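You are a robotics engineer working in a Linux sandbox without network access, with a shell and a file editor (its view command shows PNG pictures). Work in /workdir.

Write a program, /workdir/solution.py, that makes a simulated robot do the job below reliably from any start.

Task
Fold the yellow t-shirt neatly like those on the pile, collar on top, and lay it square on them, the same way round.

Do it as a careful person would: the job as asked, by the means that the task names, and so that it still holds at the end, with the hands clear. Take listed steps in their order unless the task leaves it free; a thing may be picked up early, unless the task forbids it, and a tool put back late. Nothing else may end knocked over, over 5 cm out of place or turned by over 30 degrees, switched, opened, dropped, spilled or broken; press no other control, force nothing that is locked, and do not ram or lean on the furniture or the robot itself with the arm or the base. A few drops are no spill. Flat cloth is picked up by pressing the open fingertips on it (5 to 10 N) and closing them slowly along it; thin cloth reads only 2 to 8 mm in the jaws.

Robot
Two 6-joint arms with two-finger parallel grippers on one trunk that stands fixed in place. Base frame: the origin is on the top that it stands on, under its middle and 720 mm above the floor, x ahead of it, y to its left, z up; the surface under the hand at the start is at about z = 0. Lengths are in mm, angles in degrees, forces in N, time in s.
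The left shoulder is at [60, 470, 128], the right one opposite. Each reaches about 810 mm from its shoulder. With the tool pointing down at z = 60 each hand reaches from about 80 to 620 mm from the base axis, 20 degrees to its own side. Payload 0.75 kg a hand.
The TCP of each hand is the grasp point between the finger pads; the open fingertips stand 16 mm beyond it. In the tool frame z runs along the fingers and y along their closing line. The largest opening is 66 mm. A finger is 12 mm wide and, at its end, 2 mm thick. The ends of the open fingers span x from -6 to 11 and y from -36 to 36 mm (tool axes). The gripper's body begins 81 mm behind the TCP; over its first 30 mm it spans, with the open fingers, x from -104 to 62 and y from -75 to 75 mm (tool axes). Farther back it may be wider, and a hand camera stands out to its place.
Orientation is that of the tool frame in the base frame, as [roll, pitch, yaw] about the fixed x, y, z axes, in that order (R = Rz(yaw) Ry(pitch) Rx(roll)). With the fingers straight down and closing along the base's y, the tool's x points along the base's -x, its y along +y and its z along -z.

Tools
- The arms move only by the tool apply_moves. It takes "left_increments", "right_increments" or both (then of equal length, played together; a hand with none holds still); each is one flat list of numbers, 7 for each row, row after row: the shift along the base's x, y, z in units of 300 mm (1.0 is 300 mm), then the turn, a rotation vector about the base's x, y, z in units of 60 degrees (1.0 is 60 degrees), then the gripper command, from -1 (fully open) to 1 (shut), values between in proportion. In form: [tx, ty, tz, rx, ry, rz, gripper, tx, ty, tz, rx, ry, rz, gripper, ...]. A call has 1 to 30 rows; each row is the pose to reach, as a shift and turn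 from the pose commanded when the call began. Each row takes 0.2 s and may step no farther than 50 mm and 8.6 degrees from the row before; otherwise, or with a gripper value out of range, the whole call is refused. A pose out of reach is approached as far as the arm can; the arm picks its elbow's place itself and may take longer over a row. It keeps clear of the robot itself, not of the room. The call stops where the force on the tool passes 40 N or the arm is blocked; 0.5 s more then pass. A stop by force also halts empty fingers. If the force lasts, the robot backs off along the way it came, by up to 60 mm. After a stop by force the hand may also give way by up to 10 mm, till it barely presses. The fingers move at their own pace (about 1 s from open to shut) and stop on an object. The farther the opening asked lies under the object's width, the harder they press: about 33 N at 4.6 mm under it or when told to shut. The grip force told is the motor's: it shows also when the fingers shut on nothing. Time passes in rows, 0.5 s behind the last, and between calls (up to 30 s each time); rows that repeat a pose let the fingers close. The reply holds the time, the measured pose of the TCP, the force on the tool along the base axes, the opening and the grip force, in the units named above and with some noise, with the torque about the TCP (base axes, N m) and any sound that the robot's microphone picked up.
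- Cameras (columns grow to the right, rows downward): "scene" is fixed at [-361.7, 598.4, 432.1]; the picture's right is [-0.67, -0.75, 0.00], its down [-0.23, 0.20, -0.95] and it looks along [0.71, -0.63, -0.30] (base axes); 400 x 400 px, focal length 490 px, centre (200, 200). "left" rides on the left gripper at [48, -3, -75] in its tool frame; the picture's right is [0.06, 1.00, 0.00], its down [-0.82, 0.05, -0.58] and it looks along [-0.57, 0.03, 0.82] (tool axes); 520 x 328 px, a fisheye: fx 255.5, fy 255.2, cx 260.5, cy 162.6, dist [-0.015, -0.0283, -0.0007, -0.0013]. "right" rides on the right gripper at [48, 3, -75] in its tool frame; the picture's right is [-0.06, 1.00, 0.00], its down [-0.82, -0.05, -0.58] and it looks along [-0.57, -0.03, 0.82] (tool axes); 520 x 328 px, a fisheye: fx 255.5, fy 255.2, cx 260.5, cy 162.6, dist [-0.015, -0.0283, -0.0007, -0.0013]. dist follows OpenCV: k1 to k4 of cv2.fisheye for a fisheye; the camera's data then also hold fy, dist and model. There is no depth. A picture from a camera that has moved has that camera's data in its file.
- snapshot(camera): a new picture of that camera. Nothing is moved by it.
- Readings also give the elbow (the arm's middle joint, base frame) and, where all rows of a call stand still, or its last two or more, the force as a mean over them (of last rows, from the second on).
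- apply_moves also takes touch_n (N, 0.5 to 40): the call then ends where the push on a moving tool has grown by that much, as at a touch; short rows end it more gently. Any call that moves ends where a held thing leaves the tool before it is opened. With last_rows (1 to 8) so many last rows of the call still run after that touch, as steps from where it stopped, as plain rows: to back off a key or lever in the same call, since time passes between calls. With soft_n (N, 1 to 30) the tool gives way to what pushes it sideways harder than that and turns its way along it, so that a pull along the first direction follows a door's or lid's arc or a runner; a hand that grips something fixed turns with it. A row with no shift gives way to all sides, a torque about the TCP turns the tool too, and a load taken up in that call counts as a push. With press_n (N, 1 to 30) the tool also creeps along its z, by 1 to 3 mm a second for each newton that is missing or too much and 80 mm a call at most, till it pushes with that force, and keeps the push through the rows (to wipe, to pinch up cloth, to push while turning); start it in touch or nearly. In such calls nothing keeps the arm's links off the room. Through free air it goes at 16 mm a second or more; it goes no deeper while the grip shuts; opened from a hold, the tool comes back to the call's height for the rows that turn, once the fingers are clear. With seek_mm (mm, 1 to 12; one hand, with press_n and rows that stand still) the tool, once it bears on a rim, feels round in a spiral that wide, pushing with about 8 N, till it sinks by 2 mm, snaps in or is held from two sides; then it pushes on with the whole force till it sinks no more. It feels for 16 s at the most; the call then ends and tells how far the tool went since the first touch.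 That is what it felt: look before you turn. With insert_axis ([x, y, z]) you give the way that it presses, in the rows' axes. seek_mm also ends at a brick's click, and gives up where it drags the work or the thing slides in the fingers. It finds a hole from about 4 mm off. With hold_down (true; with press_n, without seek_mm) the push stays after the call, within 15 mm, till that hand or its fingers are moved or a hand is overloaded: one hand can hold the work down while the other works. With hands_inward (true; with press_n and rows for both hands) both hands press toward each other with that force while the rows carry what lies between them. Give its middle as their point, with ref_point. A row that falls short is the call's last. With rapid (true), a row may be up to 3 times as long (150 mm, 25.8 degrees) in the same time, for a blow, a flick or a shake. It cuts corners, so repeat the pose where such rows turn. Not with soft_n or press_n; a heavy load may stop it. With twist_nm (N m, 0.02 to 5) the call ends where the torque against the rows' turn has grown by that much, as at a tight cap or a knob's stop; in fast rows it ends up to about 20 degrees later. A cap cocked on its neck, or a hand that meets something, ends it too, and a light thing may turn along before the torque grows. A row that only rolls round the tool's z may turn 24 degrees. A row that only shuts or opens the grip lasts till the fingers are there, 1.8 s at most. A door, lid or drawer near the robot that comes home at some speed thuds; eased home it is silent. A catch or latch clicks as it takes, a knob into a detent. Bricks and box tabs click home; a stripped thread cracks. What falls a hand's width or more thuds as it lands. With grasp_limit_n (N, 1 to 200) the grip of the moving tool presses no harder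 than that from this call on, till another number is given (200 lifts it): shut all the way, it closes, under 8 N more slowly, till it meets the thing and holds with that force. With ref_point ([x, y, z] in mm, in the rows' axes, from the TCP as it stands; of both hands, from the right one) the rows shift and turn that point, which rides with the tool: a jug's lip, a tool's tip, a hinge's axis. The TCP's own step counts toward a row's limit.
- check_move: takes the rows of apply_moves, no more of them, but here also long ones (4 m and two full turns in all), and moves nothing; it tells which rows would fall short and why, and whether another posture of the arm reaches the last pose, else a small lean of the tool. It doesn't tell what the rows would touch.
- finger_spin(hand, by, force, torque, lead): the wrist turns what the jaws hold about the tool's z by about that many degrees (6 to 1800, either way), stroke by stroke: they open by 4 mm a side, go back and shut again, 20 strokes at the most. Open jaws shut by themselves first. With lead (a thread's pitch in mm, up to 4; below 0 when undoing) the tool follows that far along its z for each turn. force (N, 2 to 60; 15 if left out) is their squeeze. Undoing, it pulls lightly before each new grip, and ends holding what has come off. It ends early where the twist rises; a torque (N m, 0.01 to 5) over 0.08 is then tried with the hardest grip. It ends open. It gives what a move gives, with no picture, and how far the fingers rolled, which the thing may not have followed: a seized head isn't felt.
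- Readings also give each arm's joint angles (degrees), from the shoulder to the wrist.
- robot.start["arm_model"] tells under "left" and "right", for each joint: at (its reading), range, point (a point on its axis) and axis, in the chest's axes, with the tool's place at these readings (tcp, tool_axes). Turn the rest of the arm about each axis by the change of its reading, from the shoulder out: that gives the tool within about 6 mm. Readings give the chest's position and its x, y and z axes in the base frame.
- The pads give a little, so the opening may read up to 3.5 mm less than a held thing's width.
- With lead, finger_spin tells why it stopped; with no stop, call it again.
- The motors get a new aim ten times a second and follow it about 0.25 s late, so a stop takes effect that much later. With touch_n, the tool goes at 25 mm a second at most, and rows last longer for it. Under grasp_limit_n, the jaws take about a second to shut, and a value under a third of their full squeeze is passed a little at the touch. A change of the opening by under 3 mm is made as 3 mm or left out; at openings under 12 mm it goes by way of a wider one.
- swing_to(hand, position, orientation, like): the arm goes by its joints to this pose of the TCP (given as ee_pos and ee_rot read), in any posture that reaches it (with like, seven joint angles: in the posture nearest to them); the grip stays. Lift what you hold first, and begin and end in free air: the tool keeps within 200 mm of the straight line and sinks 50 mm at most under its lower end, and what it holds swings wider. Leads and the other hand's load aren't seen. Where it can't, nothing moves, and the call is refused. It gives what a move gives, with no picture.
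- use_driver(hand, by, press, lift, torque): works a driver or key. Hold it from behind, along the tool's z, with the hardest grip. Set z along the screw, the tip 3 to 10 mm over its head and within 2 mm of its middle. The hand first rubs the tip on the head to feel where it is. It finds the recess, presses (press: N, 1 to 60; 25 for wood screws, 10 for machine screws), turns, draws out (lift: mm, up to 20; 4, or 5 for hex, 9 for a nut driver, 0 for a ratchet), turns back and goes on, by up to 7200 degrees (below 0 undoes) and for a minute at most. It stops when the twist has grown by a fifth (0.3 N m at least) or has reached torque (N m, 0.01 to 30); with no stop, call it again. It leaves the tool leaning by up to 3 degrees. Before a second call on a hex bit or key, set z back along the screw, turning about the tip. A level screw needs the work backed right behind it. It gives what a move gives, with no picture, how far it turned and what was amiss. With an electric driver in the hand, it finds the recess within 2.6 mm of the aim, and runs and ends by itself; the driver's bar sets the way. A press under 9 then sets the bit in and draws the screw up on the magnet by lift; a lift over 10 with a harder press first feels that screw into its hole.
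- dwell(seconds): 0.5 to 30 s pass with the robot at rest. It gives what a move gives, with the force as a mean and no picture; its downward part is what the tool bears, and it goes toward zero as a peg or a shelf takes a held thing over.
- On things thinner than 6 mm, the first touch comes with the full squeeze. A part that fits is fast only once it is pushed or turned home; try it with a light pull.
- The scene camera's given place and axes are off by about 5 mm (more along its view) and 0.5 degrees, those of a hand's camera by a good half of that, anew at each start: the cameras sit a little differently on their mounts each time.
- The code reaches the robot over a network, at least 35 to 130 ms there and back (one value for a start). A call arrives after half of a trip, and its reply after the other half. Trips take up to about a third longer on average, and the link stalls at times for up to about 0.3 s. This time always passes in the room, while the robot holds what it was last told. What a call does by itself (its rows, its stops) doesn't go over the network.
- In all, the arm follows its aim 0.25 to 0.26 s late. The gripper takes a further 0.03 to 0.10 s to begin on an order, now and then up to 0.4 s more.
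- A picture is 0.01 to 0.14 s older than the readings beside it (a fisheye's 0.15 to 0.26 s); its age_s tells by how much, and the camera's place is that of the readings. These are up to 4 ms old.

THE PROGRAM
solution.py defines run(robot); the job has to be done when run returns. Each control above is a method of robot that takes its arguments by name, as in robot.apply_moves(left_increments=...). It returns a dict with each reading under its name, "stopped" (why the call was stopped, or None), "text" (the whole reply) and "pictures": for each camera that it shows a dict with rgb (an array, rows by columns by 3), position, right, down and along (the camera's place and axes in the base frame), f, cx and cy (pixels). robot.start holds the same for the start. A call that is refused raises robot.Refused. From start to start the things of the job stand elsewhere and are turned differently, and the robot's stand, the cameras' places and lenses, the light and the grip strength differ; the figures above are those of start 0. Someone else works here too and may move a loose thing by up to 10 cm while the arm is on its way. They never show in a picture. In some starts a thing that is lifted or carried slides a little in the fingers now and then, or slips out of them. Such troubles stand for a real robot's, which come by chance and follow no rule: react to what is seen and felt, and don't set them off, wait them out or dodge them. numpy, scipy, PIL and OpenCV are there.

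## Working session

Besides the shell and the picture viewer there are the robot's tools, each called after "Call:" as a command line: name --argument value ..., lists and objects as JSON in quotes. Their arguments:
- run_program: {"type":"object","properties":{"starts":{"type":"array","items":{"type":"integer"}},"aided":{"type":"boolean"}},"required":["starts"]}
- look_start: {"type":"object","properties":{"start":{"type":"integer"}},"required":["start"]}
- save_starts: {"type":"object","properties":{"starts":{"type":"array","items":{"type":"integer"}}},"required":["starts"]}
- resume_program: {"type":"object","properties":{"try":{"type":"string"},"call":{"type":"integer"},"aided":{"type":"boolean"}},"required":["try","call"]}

Start 0 reads:
time_s: 0.0
left_ee_pos: [271.8, 319.7, 349.8]
left_ee_rot: [179.4, -0.6, -180.0]
left_wrist_force: [-0.2, -0.1, -0.6]
left_wrist_torque: [0.01, 0.0, -0.01]
left_grip_width: 66.0
left_grasp_force: 0.1
left_joint angles: [35.5, -13.8, 0.0, 81.1, -0.2, 113.6, 35.4]
left_elbow: [49.0, 478.1, 433.8]
right_ee_pos: [287.7, 3.9, 221.9]
right_ee_rot: [-178.9, -0.6, -179.5]
right_wrist_force: [-1.1, -0.5, -0.2]
right_wrist_torque: [-0.06, 0.01, -0.01]
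right_grip_width: 66.0
right_grasp_force: 0.1
right_joint angles: [64.3, 50.1, 0.0, 10.7, 0.1, 120.5, 63.8]
right_elbow: [176.2, -227.9, 274.9]
chest position: [0.2, 0.1, 128.1]
chest axes: [[1.0, 0.0, 0.0], [0.0, 1.0, 0.0], [0.0, 0.0, 1.0]]
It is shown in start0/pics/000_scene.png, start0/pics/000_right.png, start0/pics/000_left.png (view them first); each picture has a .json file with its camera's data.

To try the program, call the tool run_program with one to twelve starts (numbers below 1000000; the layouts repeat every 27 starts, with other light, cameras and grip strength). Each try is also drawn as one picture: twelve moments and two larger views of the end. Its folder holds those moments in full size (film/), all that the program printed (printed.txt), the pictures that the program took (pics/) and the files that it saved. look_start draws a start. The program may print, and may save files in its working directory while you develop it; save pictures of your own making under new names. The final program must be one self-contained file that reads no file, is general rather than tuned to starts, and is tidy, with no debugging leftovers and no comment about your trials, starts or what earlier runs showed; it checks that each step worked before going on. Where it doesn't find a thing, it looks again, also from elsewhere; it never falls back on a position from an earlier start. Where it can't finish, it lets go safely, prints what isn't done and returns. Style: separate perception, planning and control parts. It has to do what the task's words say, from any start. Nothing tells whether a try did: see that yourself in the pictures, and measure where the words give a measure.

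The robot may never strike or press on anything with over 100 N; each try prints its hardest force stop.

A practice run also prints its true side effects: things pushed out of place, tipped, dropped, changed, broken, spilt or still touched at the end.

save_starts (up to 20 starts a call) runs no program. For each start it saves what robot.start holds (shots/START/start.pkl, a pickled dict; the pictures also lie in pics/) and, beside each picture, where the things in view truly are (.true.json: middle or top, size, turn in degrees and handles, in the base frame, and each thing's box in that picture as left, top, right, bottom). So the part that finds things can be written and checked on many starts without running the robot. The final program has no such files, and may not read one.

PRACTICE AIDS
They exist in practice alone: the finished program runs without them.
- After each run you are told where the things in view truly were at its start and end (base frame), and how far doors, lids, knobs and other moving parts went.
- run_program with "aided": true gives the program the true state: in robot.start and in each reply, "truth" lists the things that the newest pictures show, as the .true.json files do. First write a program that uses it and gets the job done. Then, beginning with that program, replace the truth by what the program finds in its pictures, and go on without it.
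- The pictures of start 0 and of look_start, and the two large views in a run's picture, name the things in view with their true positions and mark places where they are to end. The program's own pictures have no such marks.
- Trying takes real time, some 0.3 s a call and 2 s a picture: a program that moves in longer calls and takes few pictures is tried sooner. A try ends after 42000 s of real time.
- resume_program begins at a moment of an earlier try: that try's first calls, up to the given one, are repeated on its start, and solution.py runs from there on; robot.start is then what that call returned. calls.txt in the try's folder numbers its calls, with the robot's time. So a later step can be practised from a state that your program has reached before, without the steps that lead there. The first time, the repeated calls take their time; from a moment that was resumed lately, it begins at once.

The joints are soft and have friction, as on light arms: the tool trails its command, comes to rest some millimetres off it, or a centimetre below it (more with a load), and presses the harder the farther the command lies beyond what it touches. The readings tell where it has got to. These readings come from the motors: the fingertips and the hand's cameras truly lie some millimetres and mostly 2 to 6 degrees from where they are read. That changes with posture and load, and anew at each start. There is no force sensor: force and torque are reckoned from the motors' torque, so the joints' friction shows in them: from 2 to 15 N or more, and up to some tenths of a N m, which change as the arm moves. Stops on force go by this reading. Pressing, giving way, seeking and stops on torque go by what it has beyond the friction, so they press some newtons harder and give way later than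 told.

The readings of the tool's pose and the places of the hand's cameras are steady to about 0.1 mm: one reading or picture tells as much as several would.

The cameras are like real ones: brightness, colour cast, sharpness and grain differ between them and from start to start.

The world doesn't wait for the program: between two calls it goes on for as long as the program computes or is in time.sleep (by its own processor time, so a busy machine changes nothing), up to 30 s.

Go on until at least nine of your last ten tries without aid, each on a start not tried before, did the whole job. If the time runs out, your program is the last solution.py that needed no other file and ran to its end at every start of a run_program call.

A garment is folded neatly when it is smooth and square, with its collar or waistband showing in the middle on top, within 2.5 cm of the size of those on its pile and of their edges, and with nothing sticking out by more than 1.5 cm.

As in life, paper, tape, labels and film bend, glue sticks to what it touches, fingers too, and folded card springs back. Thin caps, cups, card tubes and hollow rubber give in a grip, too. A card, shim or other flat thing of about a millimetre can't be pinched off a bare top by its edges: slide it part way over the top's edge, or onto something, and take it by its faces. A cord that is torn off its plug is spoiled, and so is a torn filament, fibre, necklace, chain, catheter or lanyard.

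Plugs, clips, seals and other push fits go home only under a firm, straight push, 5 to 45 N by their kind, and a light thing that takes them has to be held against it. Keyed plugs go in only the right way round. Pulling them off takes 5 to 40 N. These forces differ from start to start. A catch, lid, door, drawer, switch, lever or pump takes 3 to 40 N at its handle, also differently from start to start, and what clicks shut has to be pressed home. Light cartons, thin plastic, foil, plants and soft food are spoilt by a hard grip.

```bash
cd /workdir; ls -laR . | head -50; cat start0/pics/*.json; nproc; free -g; python3 -c "import numpy, scipy, cv2, PIL; print(numpy.__version__, scipy.__version__, cv2.__version__, PIL.__version__)"; python3 --version
```

```text
.:
total 16
drwxr-xr-x  4 agent agent 4096 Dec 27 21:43 .
drwxr-xr-x 22 root  root  4096 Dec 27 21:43 ..
drwxr-xr-x  2 agent agent 4096 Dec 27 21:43 pics
drwxr-xr-x  3 agent agent 4096 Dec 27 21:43 start0

./pics:
total 8
drwxr-xr-x 2 agent agent 4096 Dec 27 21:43 .
drwxr-xr-x 4 agent agent 4096 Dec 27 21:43 ..

./start0:
total 12
drwxr-xr-x 3 agent agent 4096 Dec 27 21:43 .
drwxr-xr-x 4 agent agent 4096 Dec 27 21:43 ..
drwxr-xr-x 2 agent agent 4096 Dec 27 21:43 pics

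./start0/pics:
total 664
drwxr-xr-x 2 agent agent   4096 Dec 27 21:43 .
drwxr-xr-x 3 agent agent   4096 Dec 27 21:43 ..
-rw-r--r-- 1 agent agent    272 Jan  1  1970 000_left.json
-rw-r--r-- 1 agent agent 235751 Jan  1  1970 000_left.png
-rw-r--r-- 1 agent agent    272 Jan  1  1970 000_right.json
-rw-r--r-- 1 agent agent 192161 Jan  1  1970 000_right.png
-rw-r--r-- 1 agent agent    196 Jan  1  1970 000_scene.json
-rw-r--r-- 1 agent agent 229233 Jan  1  1970 000_scene.png
{"position": [224.7, 316.3, 425.8], "right": [-0.0589, 0.9982, 0.0136], "down": [0.8218, 0.0407, 0.5683], "along": [0.5667, 0.0447, -0.8227], "f": 255.5, "cx": 260.5, "cy": 162.6, "fy": 255.2, "dist": [-0.015, -0.0283, -0.0007, -0.0013], "model": "fisheye", "age_s": 0.25}{"position": [240.5, 7.7, 297.0], "right": [0.0523, 0.9985, -0.0175], "down": [0.8222, -0.033, 0.5682], "along": [0.5668, -0.0441, -0.8227], "f": 255.5, "cx": 260.5, "cy": 162.6, "fy": 255.2, "dist": [-0.015, -0.0283, -0.0007, -0.0013], "model": "fisheye", "age_s": 0.167}{"position": [-361.7, 598.4, 432.1], "right": [-0.665, -0.7469, 0.0], "down": [-0.2274, 0.2025, -0.9525], "along": [0.7114, -0.6334, -0.3045], "f": 489.5, "cx": 200.0, "cy": 200.0, "age_s": 0.096}2
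               total        used        free      shared  buff/cache   available
Mem:               3           0           3           0           0           3
Swap:              0           0           0
2.3.5 1.16.1 4.12.0 12.3.0
Python 3.13.15
```

View /workdir/start0/pics/000_scene.png

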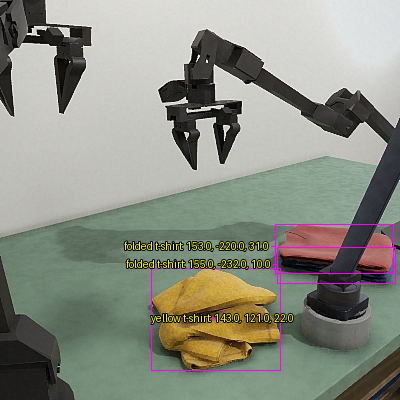

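View /workdir/start0/pics/000_right.png

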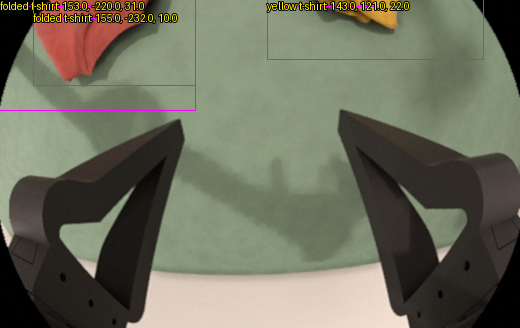

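View /workdir/start0/pics/000_left.png

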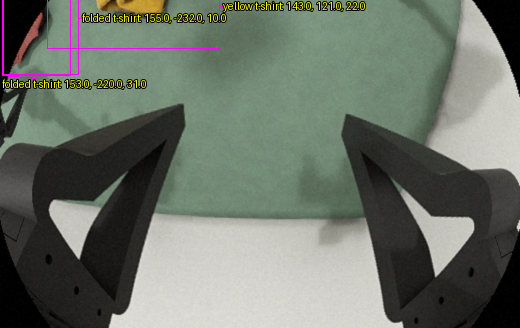

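Call:
save_starts --starts '[0,1,2,3,4,5,6,7,8,9,10,11,12,13,14,15,16,17,18,19]'

```text
shots/0: start.pkl, pics/000_scene.true.json, pics/000_right.true.json, pics/000_left.true.json
shots/1: start.pkl, pics/000_scene.true.json, pics/000_right.true.json, pics/000_left.true.json
shots/2: start.pkl, pics/000_scene.true.json, pics/000_right.true.json, pics/000_left.true.json
shots/3: start.pkl, pics/000_scene.true.json, pics/000_right.true.json, pics/000_left.true.json
shots/4: start.pkl, pics/000_scene.true.json, pics/000_right.true.json, pics/000_left.true.json
shots/5: start.pkl, pics/000_scene.true.json, pics/000_right.true.json, pics/000_left.true.json
shots/6: start.pkl, pics/000_scene.true.json, pics/000_right.true.json, pics/000_left.true.json
shots/7: start.pkl, pics/000_scene.true.json, pics/000_right.true.json, pics/000_left.true.json
shots/8: start.pkl, pics/000_scene.true.json, pics/000_right.true.json, pics/000_left.true.json
shots/9: start.pkl, pics/000_scene.true.json, pics/000_right.true.json, pics/000_left.true.json
shots/10: start.pkl, pics/000_scene.true.json, pics/000_right.true.json, pics/000_left.true.json
shots/11: start.pkl, pics/000_scene.true.json, pics/000_right.true.json, pics/000_left.true.json
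shots/12: start.pkl, pics/000_scene.true.json, pics/000_right.true.json, pics/000_left.true.json
shots/13: start.pkl, pics/000_scene.true.json, pics/000_right.true.json, pics/000_left.true.json
shots/14: start.pkl, pics/000_scene.true.json, pics/000_right.true.json, pics/000_left.true.json
shots/15: start.pkl, pics/000_scene.true.json, pics/000_right.true.json, pics/000_left.true.json
shots/16: start.pkl, pics/000_scene.true.json, pics/000_right.true.json, pics/000_left.true.json
shots/17: start.pkl, pics/000_scene.true.json, pics/000_right.true.json, pics/000_left.true.json
shots/18: start.pkl, pics/000_scene.true.json, pics/000_right.true.json, pics/000_left.true.json
shots/19: start.pkl, pics/000_scene.true.json, pics/000_right.true.json, pics/000_left.true.json
```

Call:
look_start --start 1

```text
time_s: 0.0
left_ee_pos: [319.5, 479.9, 247.0]
left_ee_rot: [-180.0, -1.1, 180.0]
left_wrist_force: [-0.2, 0.6, 0.5]
left_wrist_torque: [0.01, 0.02, -0.02]
left_grip_width: 66.0
left_grasp_force: 0.1
left_joint angles: [-2.1, -18.0, 0.0, 105.2, -0.1, 94.0, -2.2]
left_elbow: [23.9, 469.0, 431.9]
right_ee_pos: [394.8, -469.7, 202.1]
right_ee_rot: [-180.0, -1.1, 179.8]
right_wrist_force: [0.3, -0.1, -0.1]
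right_wrist_torque: [0.0, 0.02, -0.01]
right_grip_width: 66.0
right_grasp_force: 0.1
right_joint angles: [0.0, -3.7, 0.0, 99.3, 0.0, 85.5, 0.3]
right_elbow: [100.1, -470.1, 431.1]
chest position: [0.1, 0.1, 128.1]
chest axes: [[1.0, 0.0, 0.0], [0.0, 1.0, 0.0], [0.0, 0.0, 1.0]]
pictures: runs/002_start1/pics/000_scene.png, runs/002_start1/pics/000_right.png, runs/002_start1/pics/000_left.png
```

```bash
cd /workdir; ls shots/0/pics; cat shots/0/pics/000_scene.true.json; echo; cat shots/1/pics/000_scene.true.json; echo; python3 -c "
import pickle
s=pickle.load(open('shots/0/start.pkl','rb'))
for k,v in s.items():
    if k=='pictures':
        for c,p in v.items(): print(c,{a:(b.shape if hasattr(b,'shape') and a=='rgb' else b) for a,b in p.items()})
    else: print(k,':',v)
"
python3 - <<'E'
from PIL import Image
import numpy as np
ims=[Image.open(f'/workdir/shots/{i}/pics/000_scene.png').convert('RGB') for i in range(20)]
print([i.size for i in ims])
W=Image.new('RGB',(2000,1600))
for i,im in enumerate(ims): W.paste(im,((i%5)*400,(i//5)*400))
W.save('/workdir/pics/scenes.png')
E
pip list 2>/dev/null; which gcc g++ cc clang rustc
```

```text
000_left.json
000_left.png
000_left.true.json
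000_right.json
000_right.png
000_right.true.json
000_scene.json
000_scene.png
000_scene.true.json
{"time_s": 0.0, "things": [{"name": "yellow t-shirt", "centre": [143.0, 121.0, 22.0], "corners": [[244.0, 167.0, 11.0], [72.0, 229.0, 5.0], [36.0, 89.0, 15.0], [160.0, 27.0, 17.0]], "top_z": 65.0, "own_corners": [[96.0, 91.0, 3.0], [146.0, 127.0, 2.0], [184.0, 64.0, 1.0], [84.0, 229.0, 1.0]], "lies_open": 0.22, "neck": [184.0, 162.0, 2.0], "box": [151, 268, 280, 370]}, {"name": "folded t-shirt", "centre": [153.0, -220.0, 31.0], "size": [189.0, 229.0, 21.0], "yaw": -62.0, "tilt": 0, "foot_top_z": [21.0, 42.0], "box": [275, 224, 393, 273]}, {"name": "folded t-shirt", "centre": [155.0, -232.0, 10.0], "size": [189.0, 229.0, 21.0], "yaw": -65.0, "tilt": 0, "foot_top_z": [-2.0, 22.0], "box": [277, 247, 395, 283]}]}
{"time_s": 0.0, "things": [{"name": "yellow t-shirt", "centre": [163.0, 173.0, 22.0], "corners": [[259.0, 229.0, 11.0], [80.0, 271.0, 5.0], [60.0, 128.0, 15.0], [190.0, 81.0, 17.0]], "top_z": 65.0, "own_corners": [[120.0, 137.0, 3.0], [166.0, 179.0, 2.0], [211.0, 121.0, 1.0], [92.0, 273.0, 2.0]], "lies_open": 0.22, "neck": [199.0, 218.0, 2.0], "box": [33, 277, 164, 364]}, {"name": "folded t-shirt", "centre": [124.0, -203.0, 31.0], "size": [189.0, 229.0, 21.0], "yaw": -59.0, "tilt": 0, "foot_top_z": [21.0, 42.0], "box": [228, 253, 358, 299]}, {"name": "folded t-shirt", "centre": [127.0, -214.0, 10.0], "size": [189.0, 229.0, 21.0], "yaw": -62.0, "tilt": 0, "foot_top_z": [-2.0, 22.0], "box": [267, 276, 362, 311]}]}
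stopped : None
text : time_s: 0.0
left_ee_pos: [271.8, 319.7, 349.8]
left_ee_rot: [179.4, -0.6, -180.0]
left_wrist_force: [-0.2, -0.1, -0.6]
left_wrist_torque: [0.01, 0.0, -0.01]
left_grip_width: 66.0
left_grasp_force: 0.1
left_joint angles: [35.5, -13.8, 0.0, 81.1, -0.2, 113.6, 35.4]
left_elbow: [49.0, 478.1, 433.8]
right_ee_pos: [287.7, 3.9, 221.9]
right_ee_rot: [-178.9, -0.6, -179.5]
right_wrist_force: [-1.1, -0.5, -0.2]
right_wrist_torque: [-0.06, 0.01, -0.01]
right_grip_width: 66.0
right_grasp_force: 0.1
right_joint angles: [64.3, 50.1, 0.0, 10.7, 0.1, 120.5, 63.8]
right_elbow: [176.2, -227.9, 274.9]
chest position: [0.2, 0.1, 128.1]
chest axes: [[1.0, 0.0, 0.0], [0.0, 1.0, 0.0], [0.0, 0.0, 1.0]]
time_s : 0.0
left_ee_pos : [271.8, 319.7, 349.8]
left_ee_rot : [179.4, -0.6, -180.0]
left_wrist_force : [-0.2, -0.1, -0.6]
left_wrist_torque : [0.01, 0.0, -0.01]
left_grip_width : 66.0
left_grasp_force : 0.1
left_joint angles : [35.5, -13.8, 0.0, 81.1, -0.2, 113.6, 35.4]
left_elbow : [49.0, 478.1, 433.8]
right_ee_pos : [287.7, 3.9, 221.9]
right_ee_rot : [-178.9, -0.6, -179.5]
right_wrist_force : [-1.1, -0.5, -0.2]
right_wrist_torque : [-0.06, 0.01, -0.01]
right_grip_width : 66.0
right_grasp_force : 0.1
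right_joint angles : [64.3, 50.1, 0.0, 10.7, 0.1, 120.5, 63.8]
right_elbow : [176.2, -227.9, 274.9]
chest position : [0.2, 0.1, 128.1]
chest axes : [[1.0, 0.0, 0.0], [0.0, 1.0, 0.0], [0.0, 0.0, 1.0]]
scene {'position': array([-361.7,  598.4,  432.1]), 'right': array([-0.665 , -0.7469,  0.    ]), 'down': array([-0.2274,  0.2025, -0.9525]), 'along': array([ 0.7114, -0.6334, -0.3045]), 'f': 489.5, 'cx': 200.0, 'cy': 200.0, 'age_s': 0.096, 'rgb': (400, 400, 3)}
right {'position': array([240.5,   7.7, 297. ]), 'right': array([ 0.0523,  0.9985, -0.0175]), 'down': array([ 0.8222, -0.033 ,  0.5682]), 'along': array([ 0.5668, -0.0441, -0.8227]), 'f': 255.5, 'cx': 260.5, 'cy': 162.6, 'fy': 255.2, 'dist': array([-0.015 , -0.0283, -0.0007, -0.0013]), 'model': 'fisheye', 'age_s': 0.167, 'rgb': (328, 520, 3)}
left {'position': array([224.7, 316.3, 425.8]), 'right': array([-0.0589,  0.9982,  0.0136]), 'down': array([0.8218, 0.0407, 0.5683]), 'along': array([ 0.5667,  0.0447, -0.8227]), 'f': 255.5, 'cx': 260.5, 'cy': 162.6, 'fy': 255.2, 'dist': array([-0.015 , -0.0283, -0.0007, -0.0013]), 'model': 'fisheye', 'age_s': 0.25, 'rgb': (328, 520, 3)}
arm_model : {'left': {'at': [35.52, -13.85, 0.0, 81.12, -0.17, 113.6, 35.4], 'range': [[-175.0, 175.0], [-104.0, 70.0], [0.0, 0.0], [2.0, 178.0], [-175.0, 175.0], [-105.0, 126.0], [-175.0, 175.0]], 'point': [[60.0, 470.0, -48.0], [60.0, 470.0, 0.0], [60.0, 470.0, 0.0], [48.6, 478.1, 305.6], [198.8, 371.0, 382.8], [273.8, 317.4, 421.5], [272.7, 318.5, 316.8]], 'axis': [[0.0, 0.0, -1.0], [0.581, 0.8139, 0.0], [0.0, 0.0, 0.0], [0.581, 0.8139, 0.0], [-0.7507, 0.5358, -0.3864], [0.5801, 0.8146, 0.0027], [0.0108, -0.0109, 0.9999]], 'slides': [False, False, False, False, False, False, False], 'tcp': [271.8, 319.6, 221.8], 'tool_axes': [[-1.0, 0.0001, 0.01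], [0.0002, 0.9999, 0.0109], [-0.01, 0.0109, -0.9999]]}, 'right': {'at': [64.31, 50.06, 0.0, 10.73, 0.11, 120.45, 63.85], 'range': [[-175.0, 175.0], [-104.0, 70.0], [0.0, 0.0], [2.0, 178.0], [-175.0, 175.0], [-105.0, 126.0], [-175.0, 175.0]], 'point': [[60.0, -470.0, -48.0], [60.0, -470.0, 0.0], [60.0, -470.0, 0.0], [176.3, -228.3, 147.0], [251.9, -71.0, 244.6], [289.8, 7.7, 293.4], [288.6, 5.7, 188.7]], 'axis': [[0.0, 0.0, 1.0], [-0.9012, 0.4335, 0.0], [0.0, 0.0, 0.0], [-0.9012, 0.4335, 0.0], [0.3784, 0.7866, 0.488], [-0.9016, 0.4327, 0.0016], [-0.0109, -0.0188, -0.9998]], 'slides': [False, False, False, False, False, False, False], 'tcp': [287.7, 3.9, 93.7], 'tool_axes': [[-0.9999, -0.0082, 0.0102], [-0.0083, 0.9998, -0.0187], [-0.0101, -0.0188, -0.9998]]}}
[(400, 400), (400, 400), (400, 400), (400, 400), (400, 400), (400, 400), (400, 400), (400, 400), (400, 400), (400, 400), (400, 400), (400, 400), (400, 400), (400, 400), (400, 400), (400, 400), (400, 400), (400, 400), (400, 400), (400, 400)]which: no gcc in (/usr/local/sbin:/usr/local/bin:/usr/sbin:/usr/bin:/sbin:/bin)
which: no g++ in (/usr/local/sbin:/usr/local/bin:/usr/sbin:/usr/bin:/sbin:/bin)
which: no cc in (/usr/local/sbin:/usr/local/bin:/usr/sbin:/usr/bin:/sbin:/bin)
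which: no clang in (/usr/local/sbin:/usr/local/bin:/usr/sbin:/usr/bin:/sbin:/bin)
which: no rustc in (/usr/local/sbin:/usr/local/bin:/usr/sbin:/usr/bin:/sbin:/bin)
```

View /workdir/pics/scenes.png

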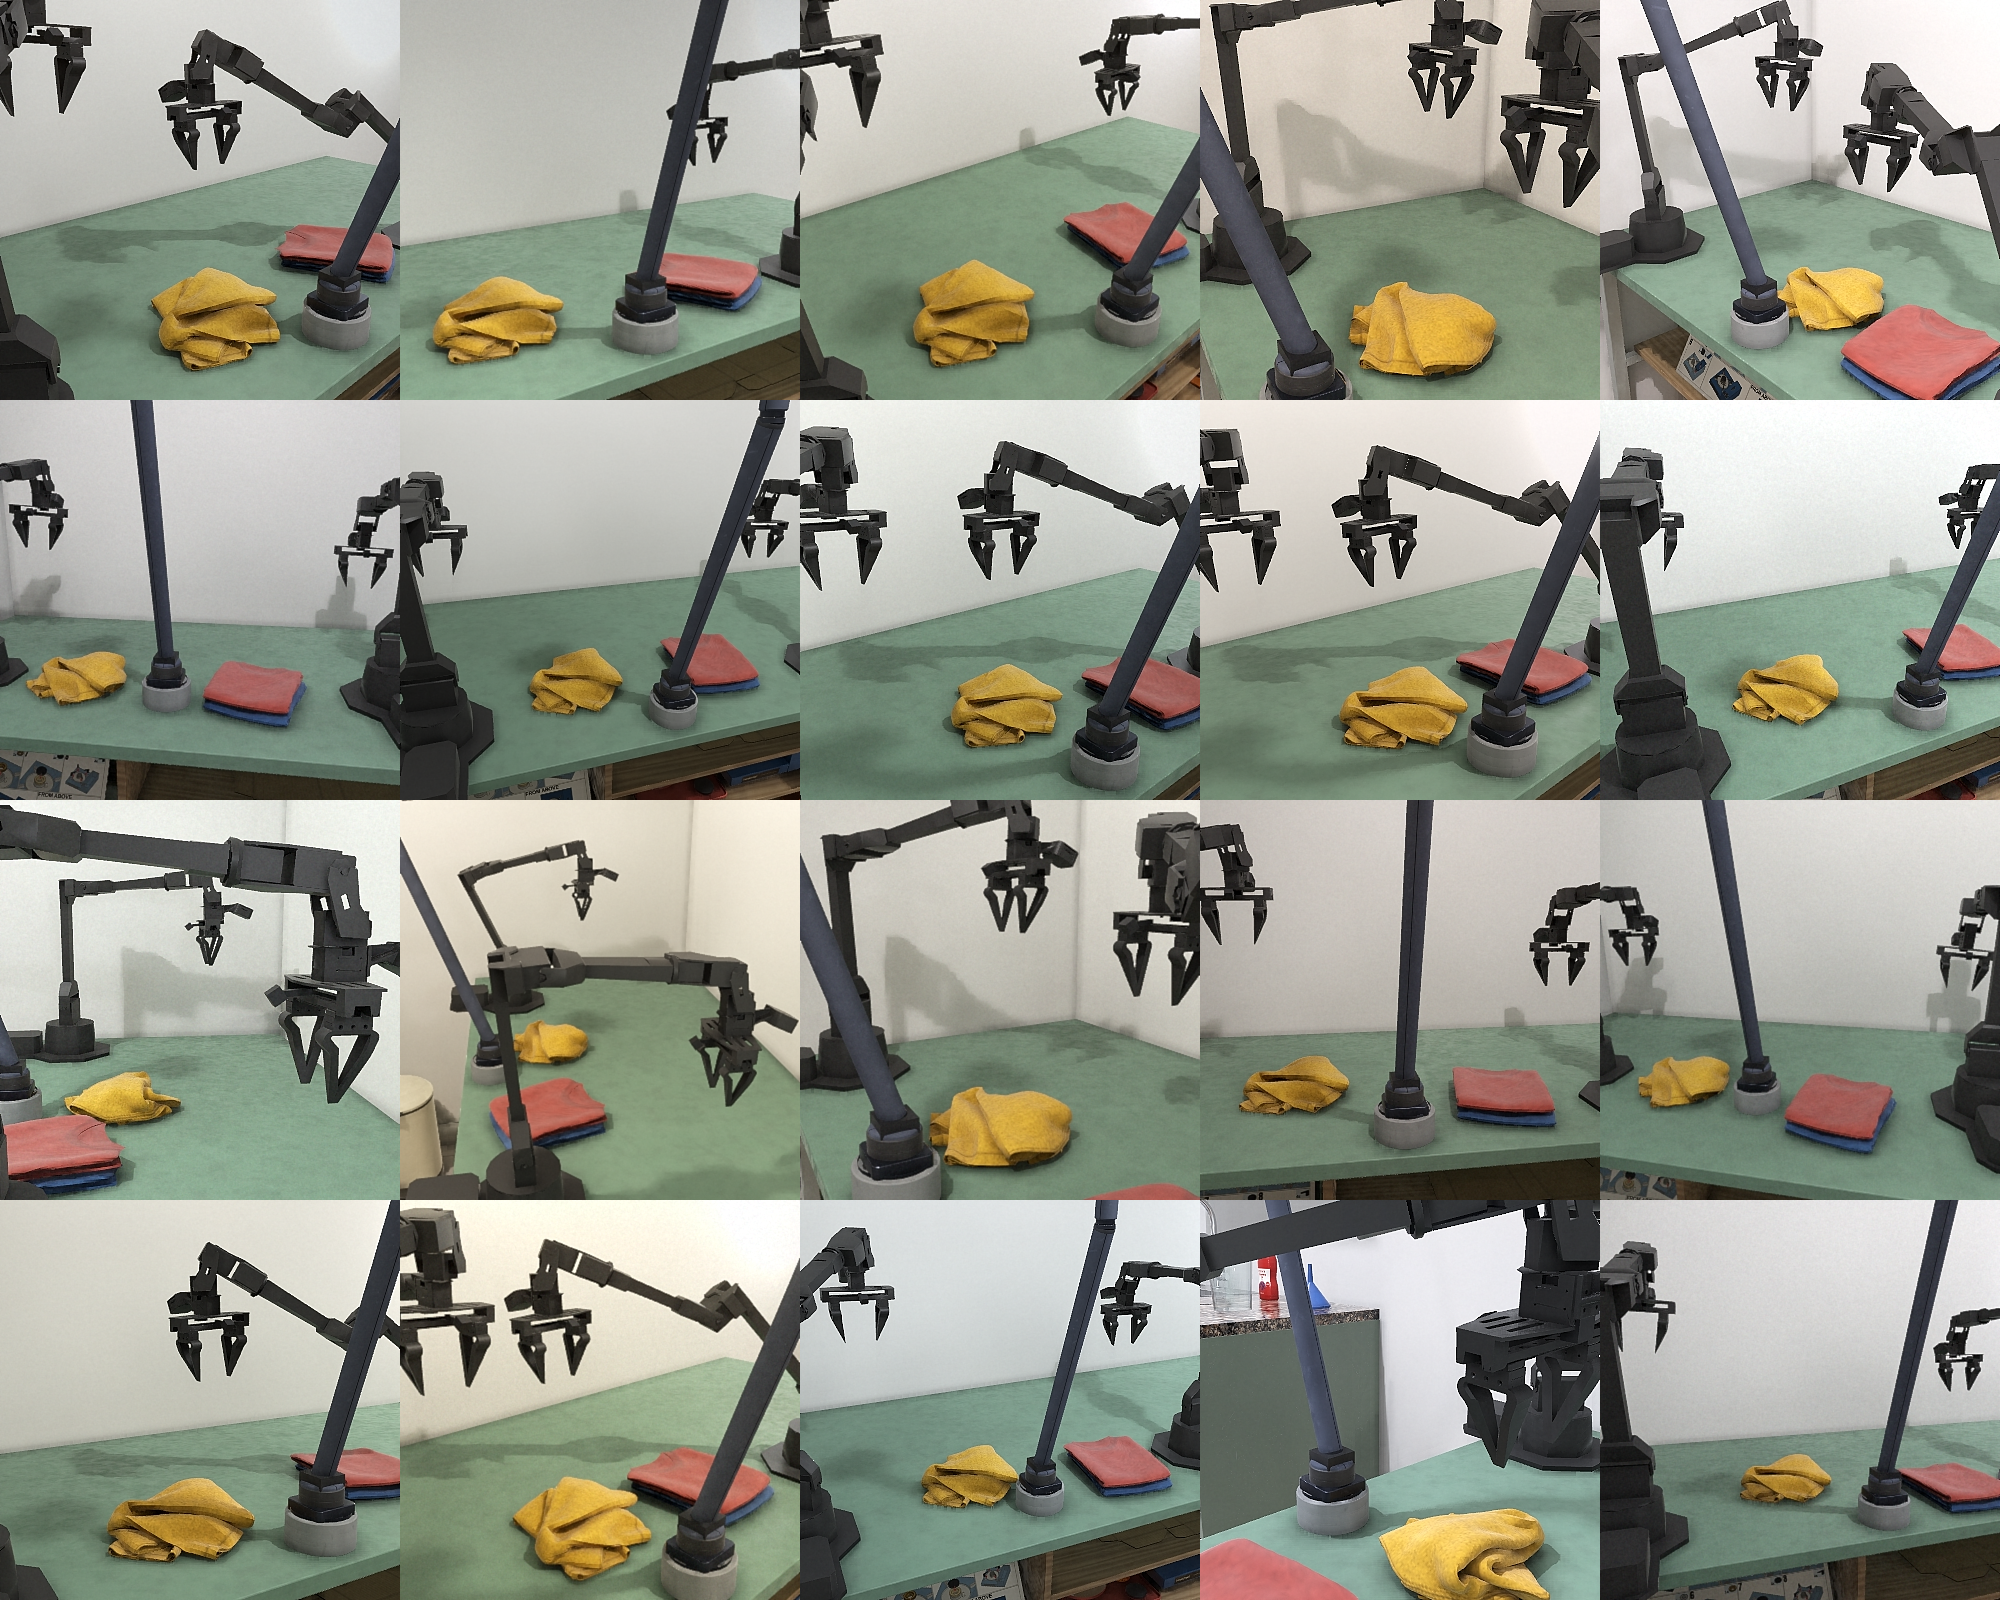

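Call:
save_starts --starts '[20,21,22,23,24,25,26,27,28,29,54,55]'

```text
shots/20: start.pkl, pics/000_scene.true.json, pics/000_right.true.json, pics/000_left.true.json
shots/21: start.pkl, pics/000_scene.true.json, pics/000_right.true.json, pics/000_left.true.json
shots/22: start.pkl, pics/000_scene.true.json, pics/000_right.true.json, pics/000_left.true.json
shots/23: start.pkl, pics/000_scene.true.json, pics/000_right.true.json, pics/000_left.true.json
shots/24: start.pkl, pics/000_scene.true.json, pics/000_right.true.json, pics/000_left.true.json
shots/25: start.pkl, pics/000_scene.true.json, pics/000_right.true.json, pics/000_left.true.json
shots/26: start.pkl, pics/000_scene.true.json, pics/000_right.true.json, pics/000_left.true.json
shots/27: start.pkl, pics/000_scene.true.json, pics/000_right.true.json, pics/000_left.true.json
shots/28: start.pkl, pics/000_scene.true.json, pics/000_right.true.json, pics/000_left.true.json
shots/29: start.pkl, pics/000_scene.true.json, pics/000_right.true.json, pics/000_left.true.json
shots/54: start.pkl, pics/000_scene.true.json, pics/000_right.true.json, pics/000_left.true.json
shots/55: start.pkl, pics/000_scene.true.json, pics/000_right.true.json, pics/000_left.true.json
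```

```bash
cd /workdir; python3 - <<'E'
import json,pickle,numpy as np,os
for i in sorted(int(x) for x in os.listdir('shots')):
    t={}
    for c in ('scene','left','right'):
        for th in json.load(open(f'shots/{i}/pics/000_{c}.true.json'))['things']:
            k=th['name']+str(th['centre'][2]); t[k]=th
    s=pickle.load(open(f'shots/{i}/start.pkl','rb'))
    y=[v for k,v in t.items() if k.startswith('yellow')]
    o=''
    if y:
        y=y[0]; oc=np.array(y['own_corners']); d=oc[3]-oc[2]
        o=f"{y['centre']} top {y['top_z']} open {y['lies_open']} ang {np.degrees(np.arctan2(d[1],d[0])):.0f} len {np.linalg.norm(d):.0f}"
    print(i,o,[(v['centre'],v['yaw'],v['size']) for k,v in t.items() if k.startswith('fold')][:1],[k for k in t if not k.startswith(('fold','yell'))], s['pictures']['scene']['position'], s['arm_model']['left']['point'][1], s['chest position'])
E
```

```text
0 [143.0, 121.0, 22.0] top 65.0 open 0.22 ang 121 len 193 [([153.0, -220.0, 31.0], -62.0, [189.0, 229.0, 21.0])] [] [-361.7  598.4  432.1] [60.0, 470.0, 0.0] [0.2, 0.1, 128.1]
1 [163.0, 173.0, 22.0] top 65.0 open 0.22 ang 128 len 193 [([124.0, -203.0, 31.0], -59.0, [189.0, 229.0, 21.0])] [] [-625.   474.   378.5] [60.0, 470.0, 0.0] [0.1, 0.1, 128.1]
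2 [189.0, 171.0, 22.0] top 65.0 open 0.22 ang 116 len 193 [([171.0, -217.0, 31.0], -104.0, [189.0, 229.0, 21.0])] [] [-333.2  563.4  530.6] [60.0, 470.0, 0.0] [-0.1, -0.1, 128.1]
3 [204.0, 82.0, 22.0] top 65.0 open 0.22 ang 114 len 193 [([142.0, -238.0, 31.0], -72.0, [189.0, 229.0, 21.0])] [] [-160.5 -491.8  434.1] [60.0, 470.0, 0.0] [-0.1, 0.0, 128.1]
4 [167.0, -18.0, 22.0] top 65.0 open 0.22 ang 123 len 193 [([136.0, -240.0, 31.0], -89.0, [189.0, 229.0, 21.0])] [] [-508.8 -673.9  523.7] [60.0, 470.0, 0.0] [0.0, 0.1, 127.9]
5 [55.0, 201.0, 22.0] top 65.0 open 0.22 ang 102 len 193 [] [] [-720.4 -162.   367.2] [60.0, 470.0, 0.0] [0.1, 0.1, 128.0]
6 [152.0, 171.0, 22.0] top 65.0 open 0.22 ang 116 len 194 [([144.0, -160.0, 31.0], -93.0, [189.0, 229.0, 21.0])] [] [-596.9  337.3  569.7] [60.0, 470.0, 0.0] [0.0, 0.0, 127.9]
7 [223.0, 11.0, 22.0] top 65.0 open 0.22 ang 112 len 193 [([96.0, -243.0, 31.0], -93.0, [189.0, 229.0, 21.0])] [] [-374.1  519.4  467.2] [60.0, 470.0, 0.0] [0.1, -0.1, 127.8]
8 [186.0, 27.0, 22.0] top 65.0 open 0.22 ang 92 len 193 [([153.0, -246.0, 31.0], -89.0, [189.0, 229.0, 21.0])] [] [-386.9  525.3  429.1] [60.0, 470.0, 0.0] [0.2, -0.0, 128.2]
9 [170.0, 194.0, 22.0] top 65.0 open 0.22 ang 90 len 193 [([155.0, -223.0, 31.0], -101.0, [189.0, 229.0, 21.0])] [] [-530.   485.9  511.7] [60.0, 470.0, 0.0] [-0.1, -0.1, 128.1]
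10 [192.0, 25.0, 22.0] top 65.0 open 0.22 ang 90 len 193 [([78.0, -207.0, 31.0], -73.0, [189.0, 229.0, 21.0])] [] [ 202.8 -979.   360. ] [60.0, 470.0, 0.0] [-0.1, 0.1, 128.1]
11 [160.0, 116.0, 22.0] top 65.0 open 0.22 ang 138 len 193 [([122.0, -217.0, 31.0], -70.0, [189.0, 229.0, 21.0])] [] [   65.9 -1213.4   679.5] [60.0, 470.0, 0.0] [-0.0, -0.2, 128.0]
12 [182.0, 72.0, 22.0] top 65.0 open 0.22 ang 122 len 192 [([153.0, -246.0, 31.0], -99.0, [189.0, 229.0, 21.0])] [] [-158.6 -538.2  338.8] [60.0, 470.0, 0.0] [-0.0, 0.1, 128.1]
13 [209.0, 184.0, 22.0] top 65.0 open 0.22 ang 121 len 193 [([114.0, -205.0, 31.0], -105.0, [189.0, 229.0, 21.0])] [] [-646.8  106.5  335. ] [60.0, 470.0, 0.0] [0.2, -0.1, 128.0]
14 [41.0, 182.0, 22.0] top 65.0 open 0.22 ang 89 len 193 [] [] [-714.7 -240.   413.5] [60.0, 470.0, 0.0] [-0.0, -0.0, 128.3]
15 [131.0, 149.0, 22.0] top 65.0 open 0.22 ang 99 len 194 [([180.0, -246.0, 31.0], -101.0, [189.0, 229.0, 21.0])] [] [-547.5  515.3  331.1] [60.0, 470.0, 0.0] [0.1, 0.1, 128.0]
16 [203.0, 34.0, 22.0] top 65.0 open 0.22 ang 135 len 194 [([161.0, -203.0, 31.0], -85.0, [189.0, 229.0, 21.0])] [] [-351.9  503.6  453.3] [60.0, 470.0, 0.0] [-0.1, -0.1, 128.1]
17 [133.0, 101.0, 22.0] top 65.0 open 0.22 ang 106 len 193 [([59.0, -225.0, 31.0], -95.0, [189.0, 229.0, 21.0])] [] [-863.   481.1  639.5] [60.0, 470.0, 0.0] [0.0, -0.1, 128.0]
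18 [205.0, 48.0, 22.0] top 65.0 open 0.22 ang 98 len 193 [([132.0, -219.0, 31.0], -83.0, [189.0, 229.0, 21.0])] [] [ 588.9 -414.9  373.7] [60.0, 470.0, 0.0] [-0.1, 0.1, 128.0]
19 [229.0, 130.0, 22.0] top 65.0 open 0.22 ang 107 len 193 [([84.0, -214.0, 31.0], -87.0, [189.0, 229.0, 21.0])] [] [-679.6  376.2  351.9] [60.0, 470.0, 0.0] [-0.0, 0.1, 127.9]
20 [120.0, 185.0, 22.0] top 65.0 open 0.22 ang 119 len 193 [([111.0, -218.0, 31.0], -106.0, [189.0, 229.0, 21.0])] [] [-515.3  448.5  527.5] [60.0, 470.0, 0.0] [-0.0, -0.0, 128.0]
21 [47.0, 195.0, 22.0] top 65.0 open 0.22 ang 114 len 193 [([53.0, -247.0, 31.0], -97.0, [189.0, 229.0, 21.0])] [] [-710.2   44.2  370.7] [60.0, 470.0, 0.0] [-0.2, 0.0, 128.0]
22 [108.0, 158.0, 22.0] top 65.0 open 0.22 ang 121 len 193 [([70.0, -258.0, 31.0], -99.0, [189.0, 229.0, 21.0])] [] [-699.9  305.2  329.8] [60.0, 470.0, 0.0] [0.2, 0.2, 128.0]
23 [146.0, 113.0, 22.0] top 65.0 open 0.22 ang 125 len 194 [([141.0, -254.0, 31.0], -85.0, [189.0, 229.0, 21.0])] [] [-463.2  492.   408.5] [60.0, 470.0, 0.0] [0.0, -0.0, 127.9]
24 [170.0, 23.0, 22.0] top 65.0 open 0.22 ang 97 len 193 [([129.0, -215.0, 31.0], -103.0, [189.0, 229.0, 21.0])] [] [-402.3  523.5  385.7] [60.0, 470.0, 0.0] [-0.1, 0.2, 128.1]
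25 [143.0, 204.0, 22.0] top 65.0 open 0.22 ang 111 len 194 [([79.0, -225.0, 31.0], -87.0, [189.0, 229.0, 21.0])] [] [-558.6  468.4  433.6] [60.0, 470.0, 0.0] [0.0, 0.0, 128.1]
26 [168.0, 104.0, 22.0] top 65.0 open 0.22 ang 91 len 193 [([117.0, -207.0, 31.0], -61.0, [189.0, 229.0, 21.0])] [] [ 252.4 -922.1  455.8] [60.0, 470.0, 0.0] [-0.0, 0.1, 128.0]
27 [143.0, 121.0, 22.0] top 65.0 open 0.22 ang 121 len 193 [([153.0, -220.0, 31.0], -62.0, [189.0, 229.0, 21.0])] [] [-388.8  612.5  375.5] [60.0, 470.0, 0.0] [-0.0, 0.1, 128.0]
28 [163.0, 173.0, 22.0] top 65.0 open 0.22 ang 128 len 193 [([124.0, -203.0, 31.0], -59.0, [189.0, 229.0, 21.0])] [] [-536.4  327.6  482. ] [60.0, 470.0, 0.0] [0.1, -0.2, 128.0]
29 [189.0, 171.0, 22.0] top 65.0 open 0.22 ang 116 len 193 [([171.0, -217.0, 31.0], -104.0, [189.0, 229.0, 21.0])] [] [ 234.7 -941.8  369.7] [60.0, 470.0, 0.0] [-0.0, 0.0, 127.9]
54 [143.0, 121.0, 22.0] top 65.0 open 0.22 ang 121 len 193 [([153.0, -220.0, 31.0], -62.0, [189.0, 229.0, 21.0])] [] [-609.6  459.5  475.9] [60.0, 470.0, 0.0] [0.2, 0.2, 128.2]
55 [163.0, 173.0, 22.0] top 65.0 open 0.22 ang 128 len 193 [([124.0, -203.0, 31.0], -59.0, [189.0, 229.0, 21.0])] [] [-533.6  406.6  551.7] [60.0, 470.0, 0.0] [0.1, -0.1, 128.0]
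```

```bash
mkdir -p /workdir/dev && cd /workdir && cat > solution.py <<'E'
import numpy as np, time, os, sys
from scipy.spatial.transform import Rotation as Rot

def R_of(rpy): return Rot.from_euler('xyz', rpy, degrees=True)
DOWN = R_of([180,0,180])
def ori(yaw=0, pitch=0):
    return Rot.from_euler('z',yaw,degrees=True)*Rot.from_euler('y',pitch,degrees=True)*DOWN

class Arms:
    def __init__(s, robot):
        s.r=robot; s.last=robot.start
        s.p={h:np.array(robot.start[h+'_ee_pos'],float) for h in('left','right')}
        s.R={h:R_of(robot.start[h+'_ee_rot']) for h in('left','right')}
        s.g={'left':-1,'right':-1}
    def move(s, step=40, **goal):
        kw=goal.pop('kw',{})
        n=1
        for h,(p,R,g) in goal.items():
            n=max(n,int(np.ceil(np.linalg.norm(np.array(p)-s.p[h])/step)),int(np.ceil(np.degrees((R*s.R[h].inv()).magnitude())/8)))
        a={}
        for h,(p,R,g) in goal.items():
            d=np.array(p)-s.p[h]; rv=np.degrees((R*s.R[h].inv()).as_rotvec())
            a[h+'_increments']=[float(v) for k in range(1,n+1) for v in [*(d*k/n/300),*(rv*k/n/60),g]]
            s.p[h]=np.array(p,float); s.R[h]=R; s.g[h]=g
        s.last=s.r.apply_moves(**a,**kw)
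        return s.last

def run(robot):
    print(os.getcwd(), __file__, os.listdir('.'), os.path.exists('/workdir/dev'))
    print([m for m in dir(robot) if not m.startswith('_')])
    print(robot.start.get('truth'))
    A=Arms(robot)
    t=time.time()
    r=A.move(left=([250,200,400],ori(0,35),-1),right=([230,-220,300],ori(0,35),-1))
    print(time.time()-t, r['text'], r.keys(), r['pictures'].keys())
    for c in ('left','right','scene'):
        t=time.time(); r=robot.snapshot(camera=c); print(time.time()-t, r['text'], r.keys(), r.get('truth'))
    r=A.move(left=([300,130,250],ori(0,20),-1),right=([260,-220,180],ori(0,20),-1))
    for c in ('left','right'):
        r=robot.snapshot(camera=c)
    r=A.move(left=([380,200,450],ori(0,20),-1),right=([380,-200,450],ori(0,20),-1))
    print(r['text'])
    for c in ('left','right'):
        r=robot.snapshot(camera=c)
E
```

```text
(no output)
```

Call:
run_program --starts '[0]' --aided true

```text
start 0: the program ran to its end; ended at 6 s after 10 calls; force stops 0; side effects: none; picture: runs/004_start0/film.png
truly, at the start (base frame, mm): yellow t-shirt middle [143.0, 121.0, 22.0], its own corners (two of the hem, then the upper outer ends) [[96.0, 91.0, 3.0], [146.0, 127.0, 2.0], [184.0, 64.0, 1.0], [84.0, 229.0, 1.0]], the middle of its top edge [184.0, 162.0, 2.0], 22% lying open; folded t-shirt middle [153.0, -220.0, 31.0], turned -62.0 degrees; folded t-shirt middle [155.0, -232.0, 10.0], turned -65.0 degrees
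truly, at the end (base frame, mm): yellow t-shirt middle [143.0, 121.0, 22.0], its own corners (two of the hem, then the upper outer ends) [[96.0, 91.0, 3.0], [146.0, 127.0, 2.0], [184.0, 64.0, 1.0], [84.0, 229.0, 1.0]], the middle of its top edge [184.0, 162.0, 2.0], 22% lying open; folded t-shirt middle [153.0, -220.0, 31.0], turned -62.0 degrees; folded t-shirt middle [155.0, -232.0, 10.0], turned -65.0 degrees
42.0]}, {'name': 'folded t-shirt', 'centre': [155.0, -232.0, 10.0], 'size': [189.0, 229.0, 21.0], 'yaw': -65.0, 'tilt': 0, 'foot_top_z': [-2.0, 22.0]}]
2.685842752456665 taken dict_keys(['stopped', 'text', 'taken', 'truth', 'pictures']) [{'name': 'yellow t-shirt', 'centre': [143.0, 121.0, 22.0], 'corners': [[244.0, 167.0, 11.0], [72.0, 229.0, 5.0], [36.0, 89.0, 15.0], [160.0, 27.0, 17.0]], 'top_z': 65.0, 'own_corners': [[96.0, 91.0, 3.0], [146.0, 127.0, 2.0], [184.0, 64.0, 1.0], [84.0, 229.0, 1.0]], 'lies_open': 0.22, 'neck': [184.0, 162.0, 2.0]}, {'name': 'folded t-shirt', 'centre': [153.0, -220.0, 31.0], 'size': [189.0, 229.0, 21.0], 'yaw': -62.0, 'tilt': 0, 'foot_top_z': [21.0, 42.0]}, {'name': 'folded t-shirt', 'centre': [155.0, -232.0, 10.0], 'size': [189.0, 229.0, 21.0], 'yaw': -65.0, 'tilt': 0, 'foot_top_z': [-2.0, 22.0]}]
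1.4583685398101807 taken dict_keys(['stopped', 'text', 'taken', 'truth', 'pictures']) [{'name': 'yellow t-shirt', 'centre': [143.0, 121.0, 22.0], 'corners': [[244.0, 167.0, 11.0], [72.0, 229.0, 5.0], [36.0, 89.0, 15.0], [160.0, 27.0, 17.0]], 'top_z': 65.0, 'own_corners': [[96.0, 91.0, 3.0], [146.0, 127.0, 2.0], [184.0, 64.0, 1.0], [84.0, 229.0, 1.0]], 'lies_open': 0.22, 'neck': [184.0, 162.0, 2.0]}, {'name': 'folded t-shirt', 'centre': [153.0, -220.0, 31.0], 'size': [189.0, 229.0, 21.0], 'yaw': -62.0, 'tilt': 0, 'foot_top_z': [21.0, 42.0]}, {'name': 'folded t-shirt', 'centre': [155.0, -232.0, 10.0], 'size': [189.0, 229.0, 21.0], 'yaw': -65.0, 'tilt': 0, 'foot_top_z': [-2.0, 22.0]}]
time_s: 5.5
left_ee_pos: [361.2, 250.5, 338.4]
left_ee_rot: [179.6, 2.1, 179.9]
left_wrist_force: [-4.0, 3.3, -4.2]
left_wrist_torque: [0.04, -0.02, 0.06]
left_grip_width: 66.0
left_grasp_force: 0.2
left_joint angles: [36.9, 6.3, 0.0, 60.5, -1.7, 111.8, 36.2]
left_elbow: [133.9, 414.9, 419.9]
right_ee_pos: [356.6, -83.1, 285.3]
right_ee_rot: [-179.7, -0.4, -180.0]
right_wrist_force: [-1.4, -2.1, -0.6]
right_wrist_torque: [0.02, -0.04, -0.09]
right_grip_width: 66.0
right_grasp_force: 0.0
right_joint angles: [52.5, 41.3, 0.0, 13.9, 0.2, 125.3, 52.5]
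right_elbow: [208.1, -278.2, 313.9]
right hand out of reach, approached as far as the arm can: row 5 (row 5: joint 5 at its end (1 is at the shoulder); short by 26.0 mm and 0.0 degrees)
left joints allow a turn about the tool's z of: [210.0, -130.0]
right joints allow a turn about the tool's z of: [120.0, -220.0]
chest position: [0.2, 0.1, 128.1]
chest axes: [[1.0, 0.0, 0.0], [0.0, 1.0, 0.0], [0.0, 0.0, 1.0]]
```

```bash
cd /workdir/runs/004_start0; ls -R .; cat calls.txt; cut -c1-400 printed.txt | head -40
```

```text
.:
calls.txt
film
film.png
pics
printed.txt
solution.py

./film:
00_0s.png
01_0s.png
02_0s.png
03_2s.png
04_2s.png
05_2s.png
06_2s.png
07_2s.png
08_2s.png
09_6s.png
10_6s.png
11_6s.png

./pics:
000_left.json
000_left.png
000_right.json
000_right.png
000_scene.json
000_scene.png
002_left.json
002_left.png
003_right.json
003_right.png
004_scene.json
004_scene.png
006_left.json
006_left.png
007_right.json
007_right.png
009_left.json
009_left.png
010_right.json
010_right.png
1 1.3 s apply_moves
2 1.5 s snapshot
3 1.6 s snapshot
4 1.7 s snapshot
5 3.4 s apply_moves
6 3.5 s snapshot
7 3.7 s snapshot
8 5.5 s apply_moves
9 5.6 s snapshot
10 5.7 s snapshot
/workdir/runs/004_start0 solution.py ['.link', 'solution.py', 'printed.txt', 'pics'] True
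['Refused', 'start']
[{'name': 'yellow t-shirt', 'centre': [143.0, 121.0, 22.0], 'corners': [[244.0, 167.0, 11.0], [72.0, 229.0, 5.0], [36.0, 89.0, 15.0], [160.0, 27.0, 17.0]], 'top_z': 65.0, 'own_corners': [[96.0, 91.0, 3.0], [146.0, 127.0, 2.0], [184.0, 64.0, 1.0], [84.0, 229.0, 1.0]], 'lies_open': 0.22, 'neck': [184.0, 162.0, 2.0]}, {'name': 'folded t-shirt', 'centre': [153.0, -220.0, 31.0], 'size': [189.0, 229.0, 
3.3605871200561523 time_s: 1.3
left_ee_pos: [264.5, 279.5, 364.8]
left_ee_rot: [179.5, -12.4, -179.9]
left_wrist_force: [-2.8, 3.0, -4.1]
left_wrist_torque: [-0.02, -0.04, -0.05]
left_grip_width: 66.0
left_grasp_force: 0.0
left_joint angles: [37.8, -3.3, 0.0, 67.9, 8.9, 125.3, 42.4]
left_elbow: [93.1, 443.9, 430.9]
left hand out of reach, approached as far as the arm can: row 3 (row 3: joint 5 at its end (1 is at the shoulder); short by 10.0 mm and 3.0 degrees)
right_ee_pos: [266.2, -88.8, 256.0]
right_ee_rot: [-179.5, -15.1, 179.5]
right_wrist_force: [4.4, 5.4, 2.7]
right_wrist_torque: [0.06, -0.07, -0.08]
right_grip_width: 66.0
right_grasp_force: 0.1
right_joint angles: [56.0, 22.3, 0.0, 55.0, 13.2, 111.1, 60.2]
right_elbow: [155.1, -329.9, 383.0]
left joints allow a turn about the tool's z of: [210.0, -130.0]
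right joints allow a turn about the tool's z of: [110.0, -230.0]
chest position: [0.2, 0.1, 128.1]
chest axes: [[1.0, -0.0001, 0.0], [0.0001, 1.0, 0.0], [0.0, 0.0, 1.0]] dict_keys(['stopped', 'text', 'time_s', 'left_ee_pos', 'left_ee_rot', 'left_wrist_force', 'left_wrist_torque', 'left_grip_width', 'left_grasp_force', 'left_joint angles', 'left_elbow', 'left hand out of reach, approached as far as the arm can', 'right_ee_pos', 'right_ee_rot', 'right_wrist_force', 'right_wrist_torque', 'right_gr
1.144646406173706 taken dict_keys(['stopped', 'text', 'taken', 'truth', 'pictures']) [{'name': 'yellow t-shirt', 'centre': [143.0, 121.0, 22.0], 'corners': [[244.0, 167.0, 11.0], [72.0, 229.0, 5.0], [36.0, 89.0, 15.0], [160.0, 27.0, 17.0]], 'top_z': 65.0, 'own_corners': [[96.0, 91.0, 3.0], [146.0, 127.0, 2.0], [184.0, 64.0, 1.0], [84.0, 229.0, 1.0]], 'lies_open': 0.22, 'neck': [184.0, 162.0, 2.0]}
2.685842752456665 taken dict_keys(['stopped', 'text', 'taken', 'truth', 'pictures']) [{'name': 'yellow t-shirt', 'centre': [143.0, 121.0, 22.0], 'corners': [[244.0, 167.0, 11.0], [72.0, 229.0, 5.0], [36.0, 89.0, 15.0], [160.0, 27.0, 17.0]], 'top_z': 65.0, 'own_corners': [[96.0, 91.0, 3.0], [146.0, 127.0, 2.0], [184.0, 64.0, 1.0], [84.0, 229.0, 1.0]], 'lies_open': 0.22, 'neck': [184.0, 162.0, 2.0]}
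1.4583685398101807 taken dict_keys(['stopped', 'text', 'taken', 'truth', 'pictures']) [{'name': 'yellow t-shirt', 'centre': [143.0, 121.0, 22.0], 'corners': [[244.0, 167.0, 11.0], [72.0, 229.0, 5.0], [36.0, 89.0, 15.0], [160.0, 27.0, 17.0]], 'top_z': 65.0, 'own_corners': [[96.0, 91.0, 3.0], [146.0, 127.0, 2.0], [184.0, 64.0, 1.0], [84.0, 229.0, 1.0]], 'lies_open': 0.22, 'neck': [184.0, 162.0, 2.0]
time_s: 5.5
left_ee_pos: [361.2, 250.5, 338.4]
left_ee_rot: [179.6, 2.1, 179.9]
left_wrist_force: [-4.0, 3.3, -4.2]
left_wrist_torque: [0.04, -0.02, 0.06]
left_grip_width: 66.0
left_grasp_force: 0.2
left_joint angles: [36.9, 6.3, 0.0, 60.5, -1.7, 111.8, 36.2]
left_elbow: [133.9, 414.9, 419.9]
right_ee_pos: [356.6, -83.1, 285.3]
right_ee_rot: [-179.7, -0.4, -180.0]
right_wrist_force: [-1.4, -2.1, -0.6]
```

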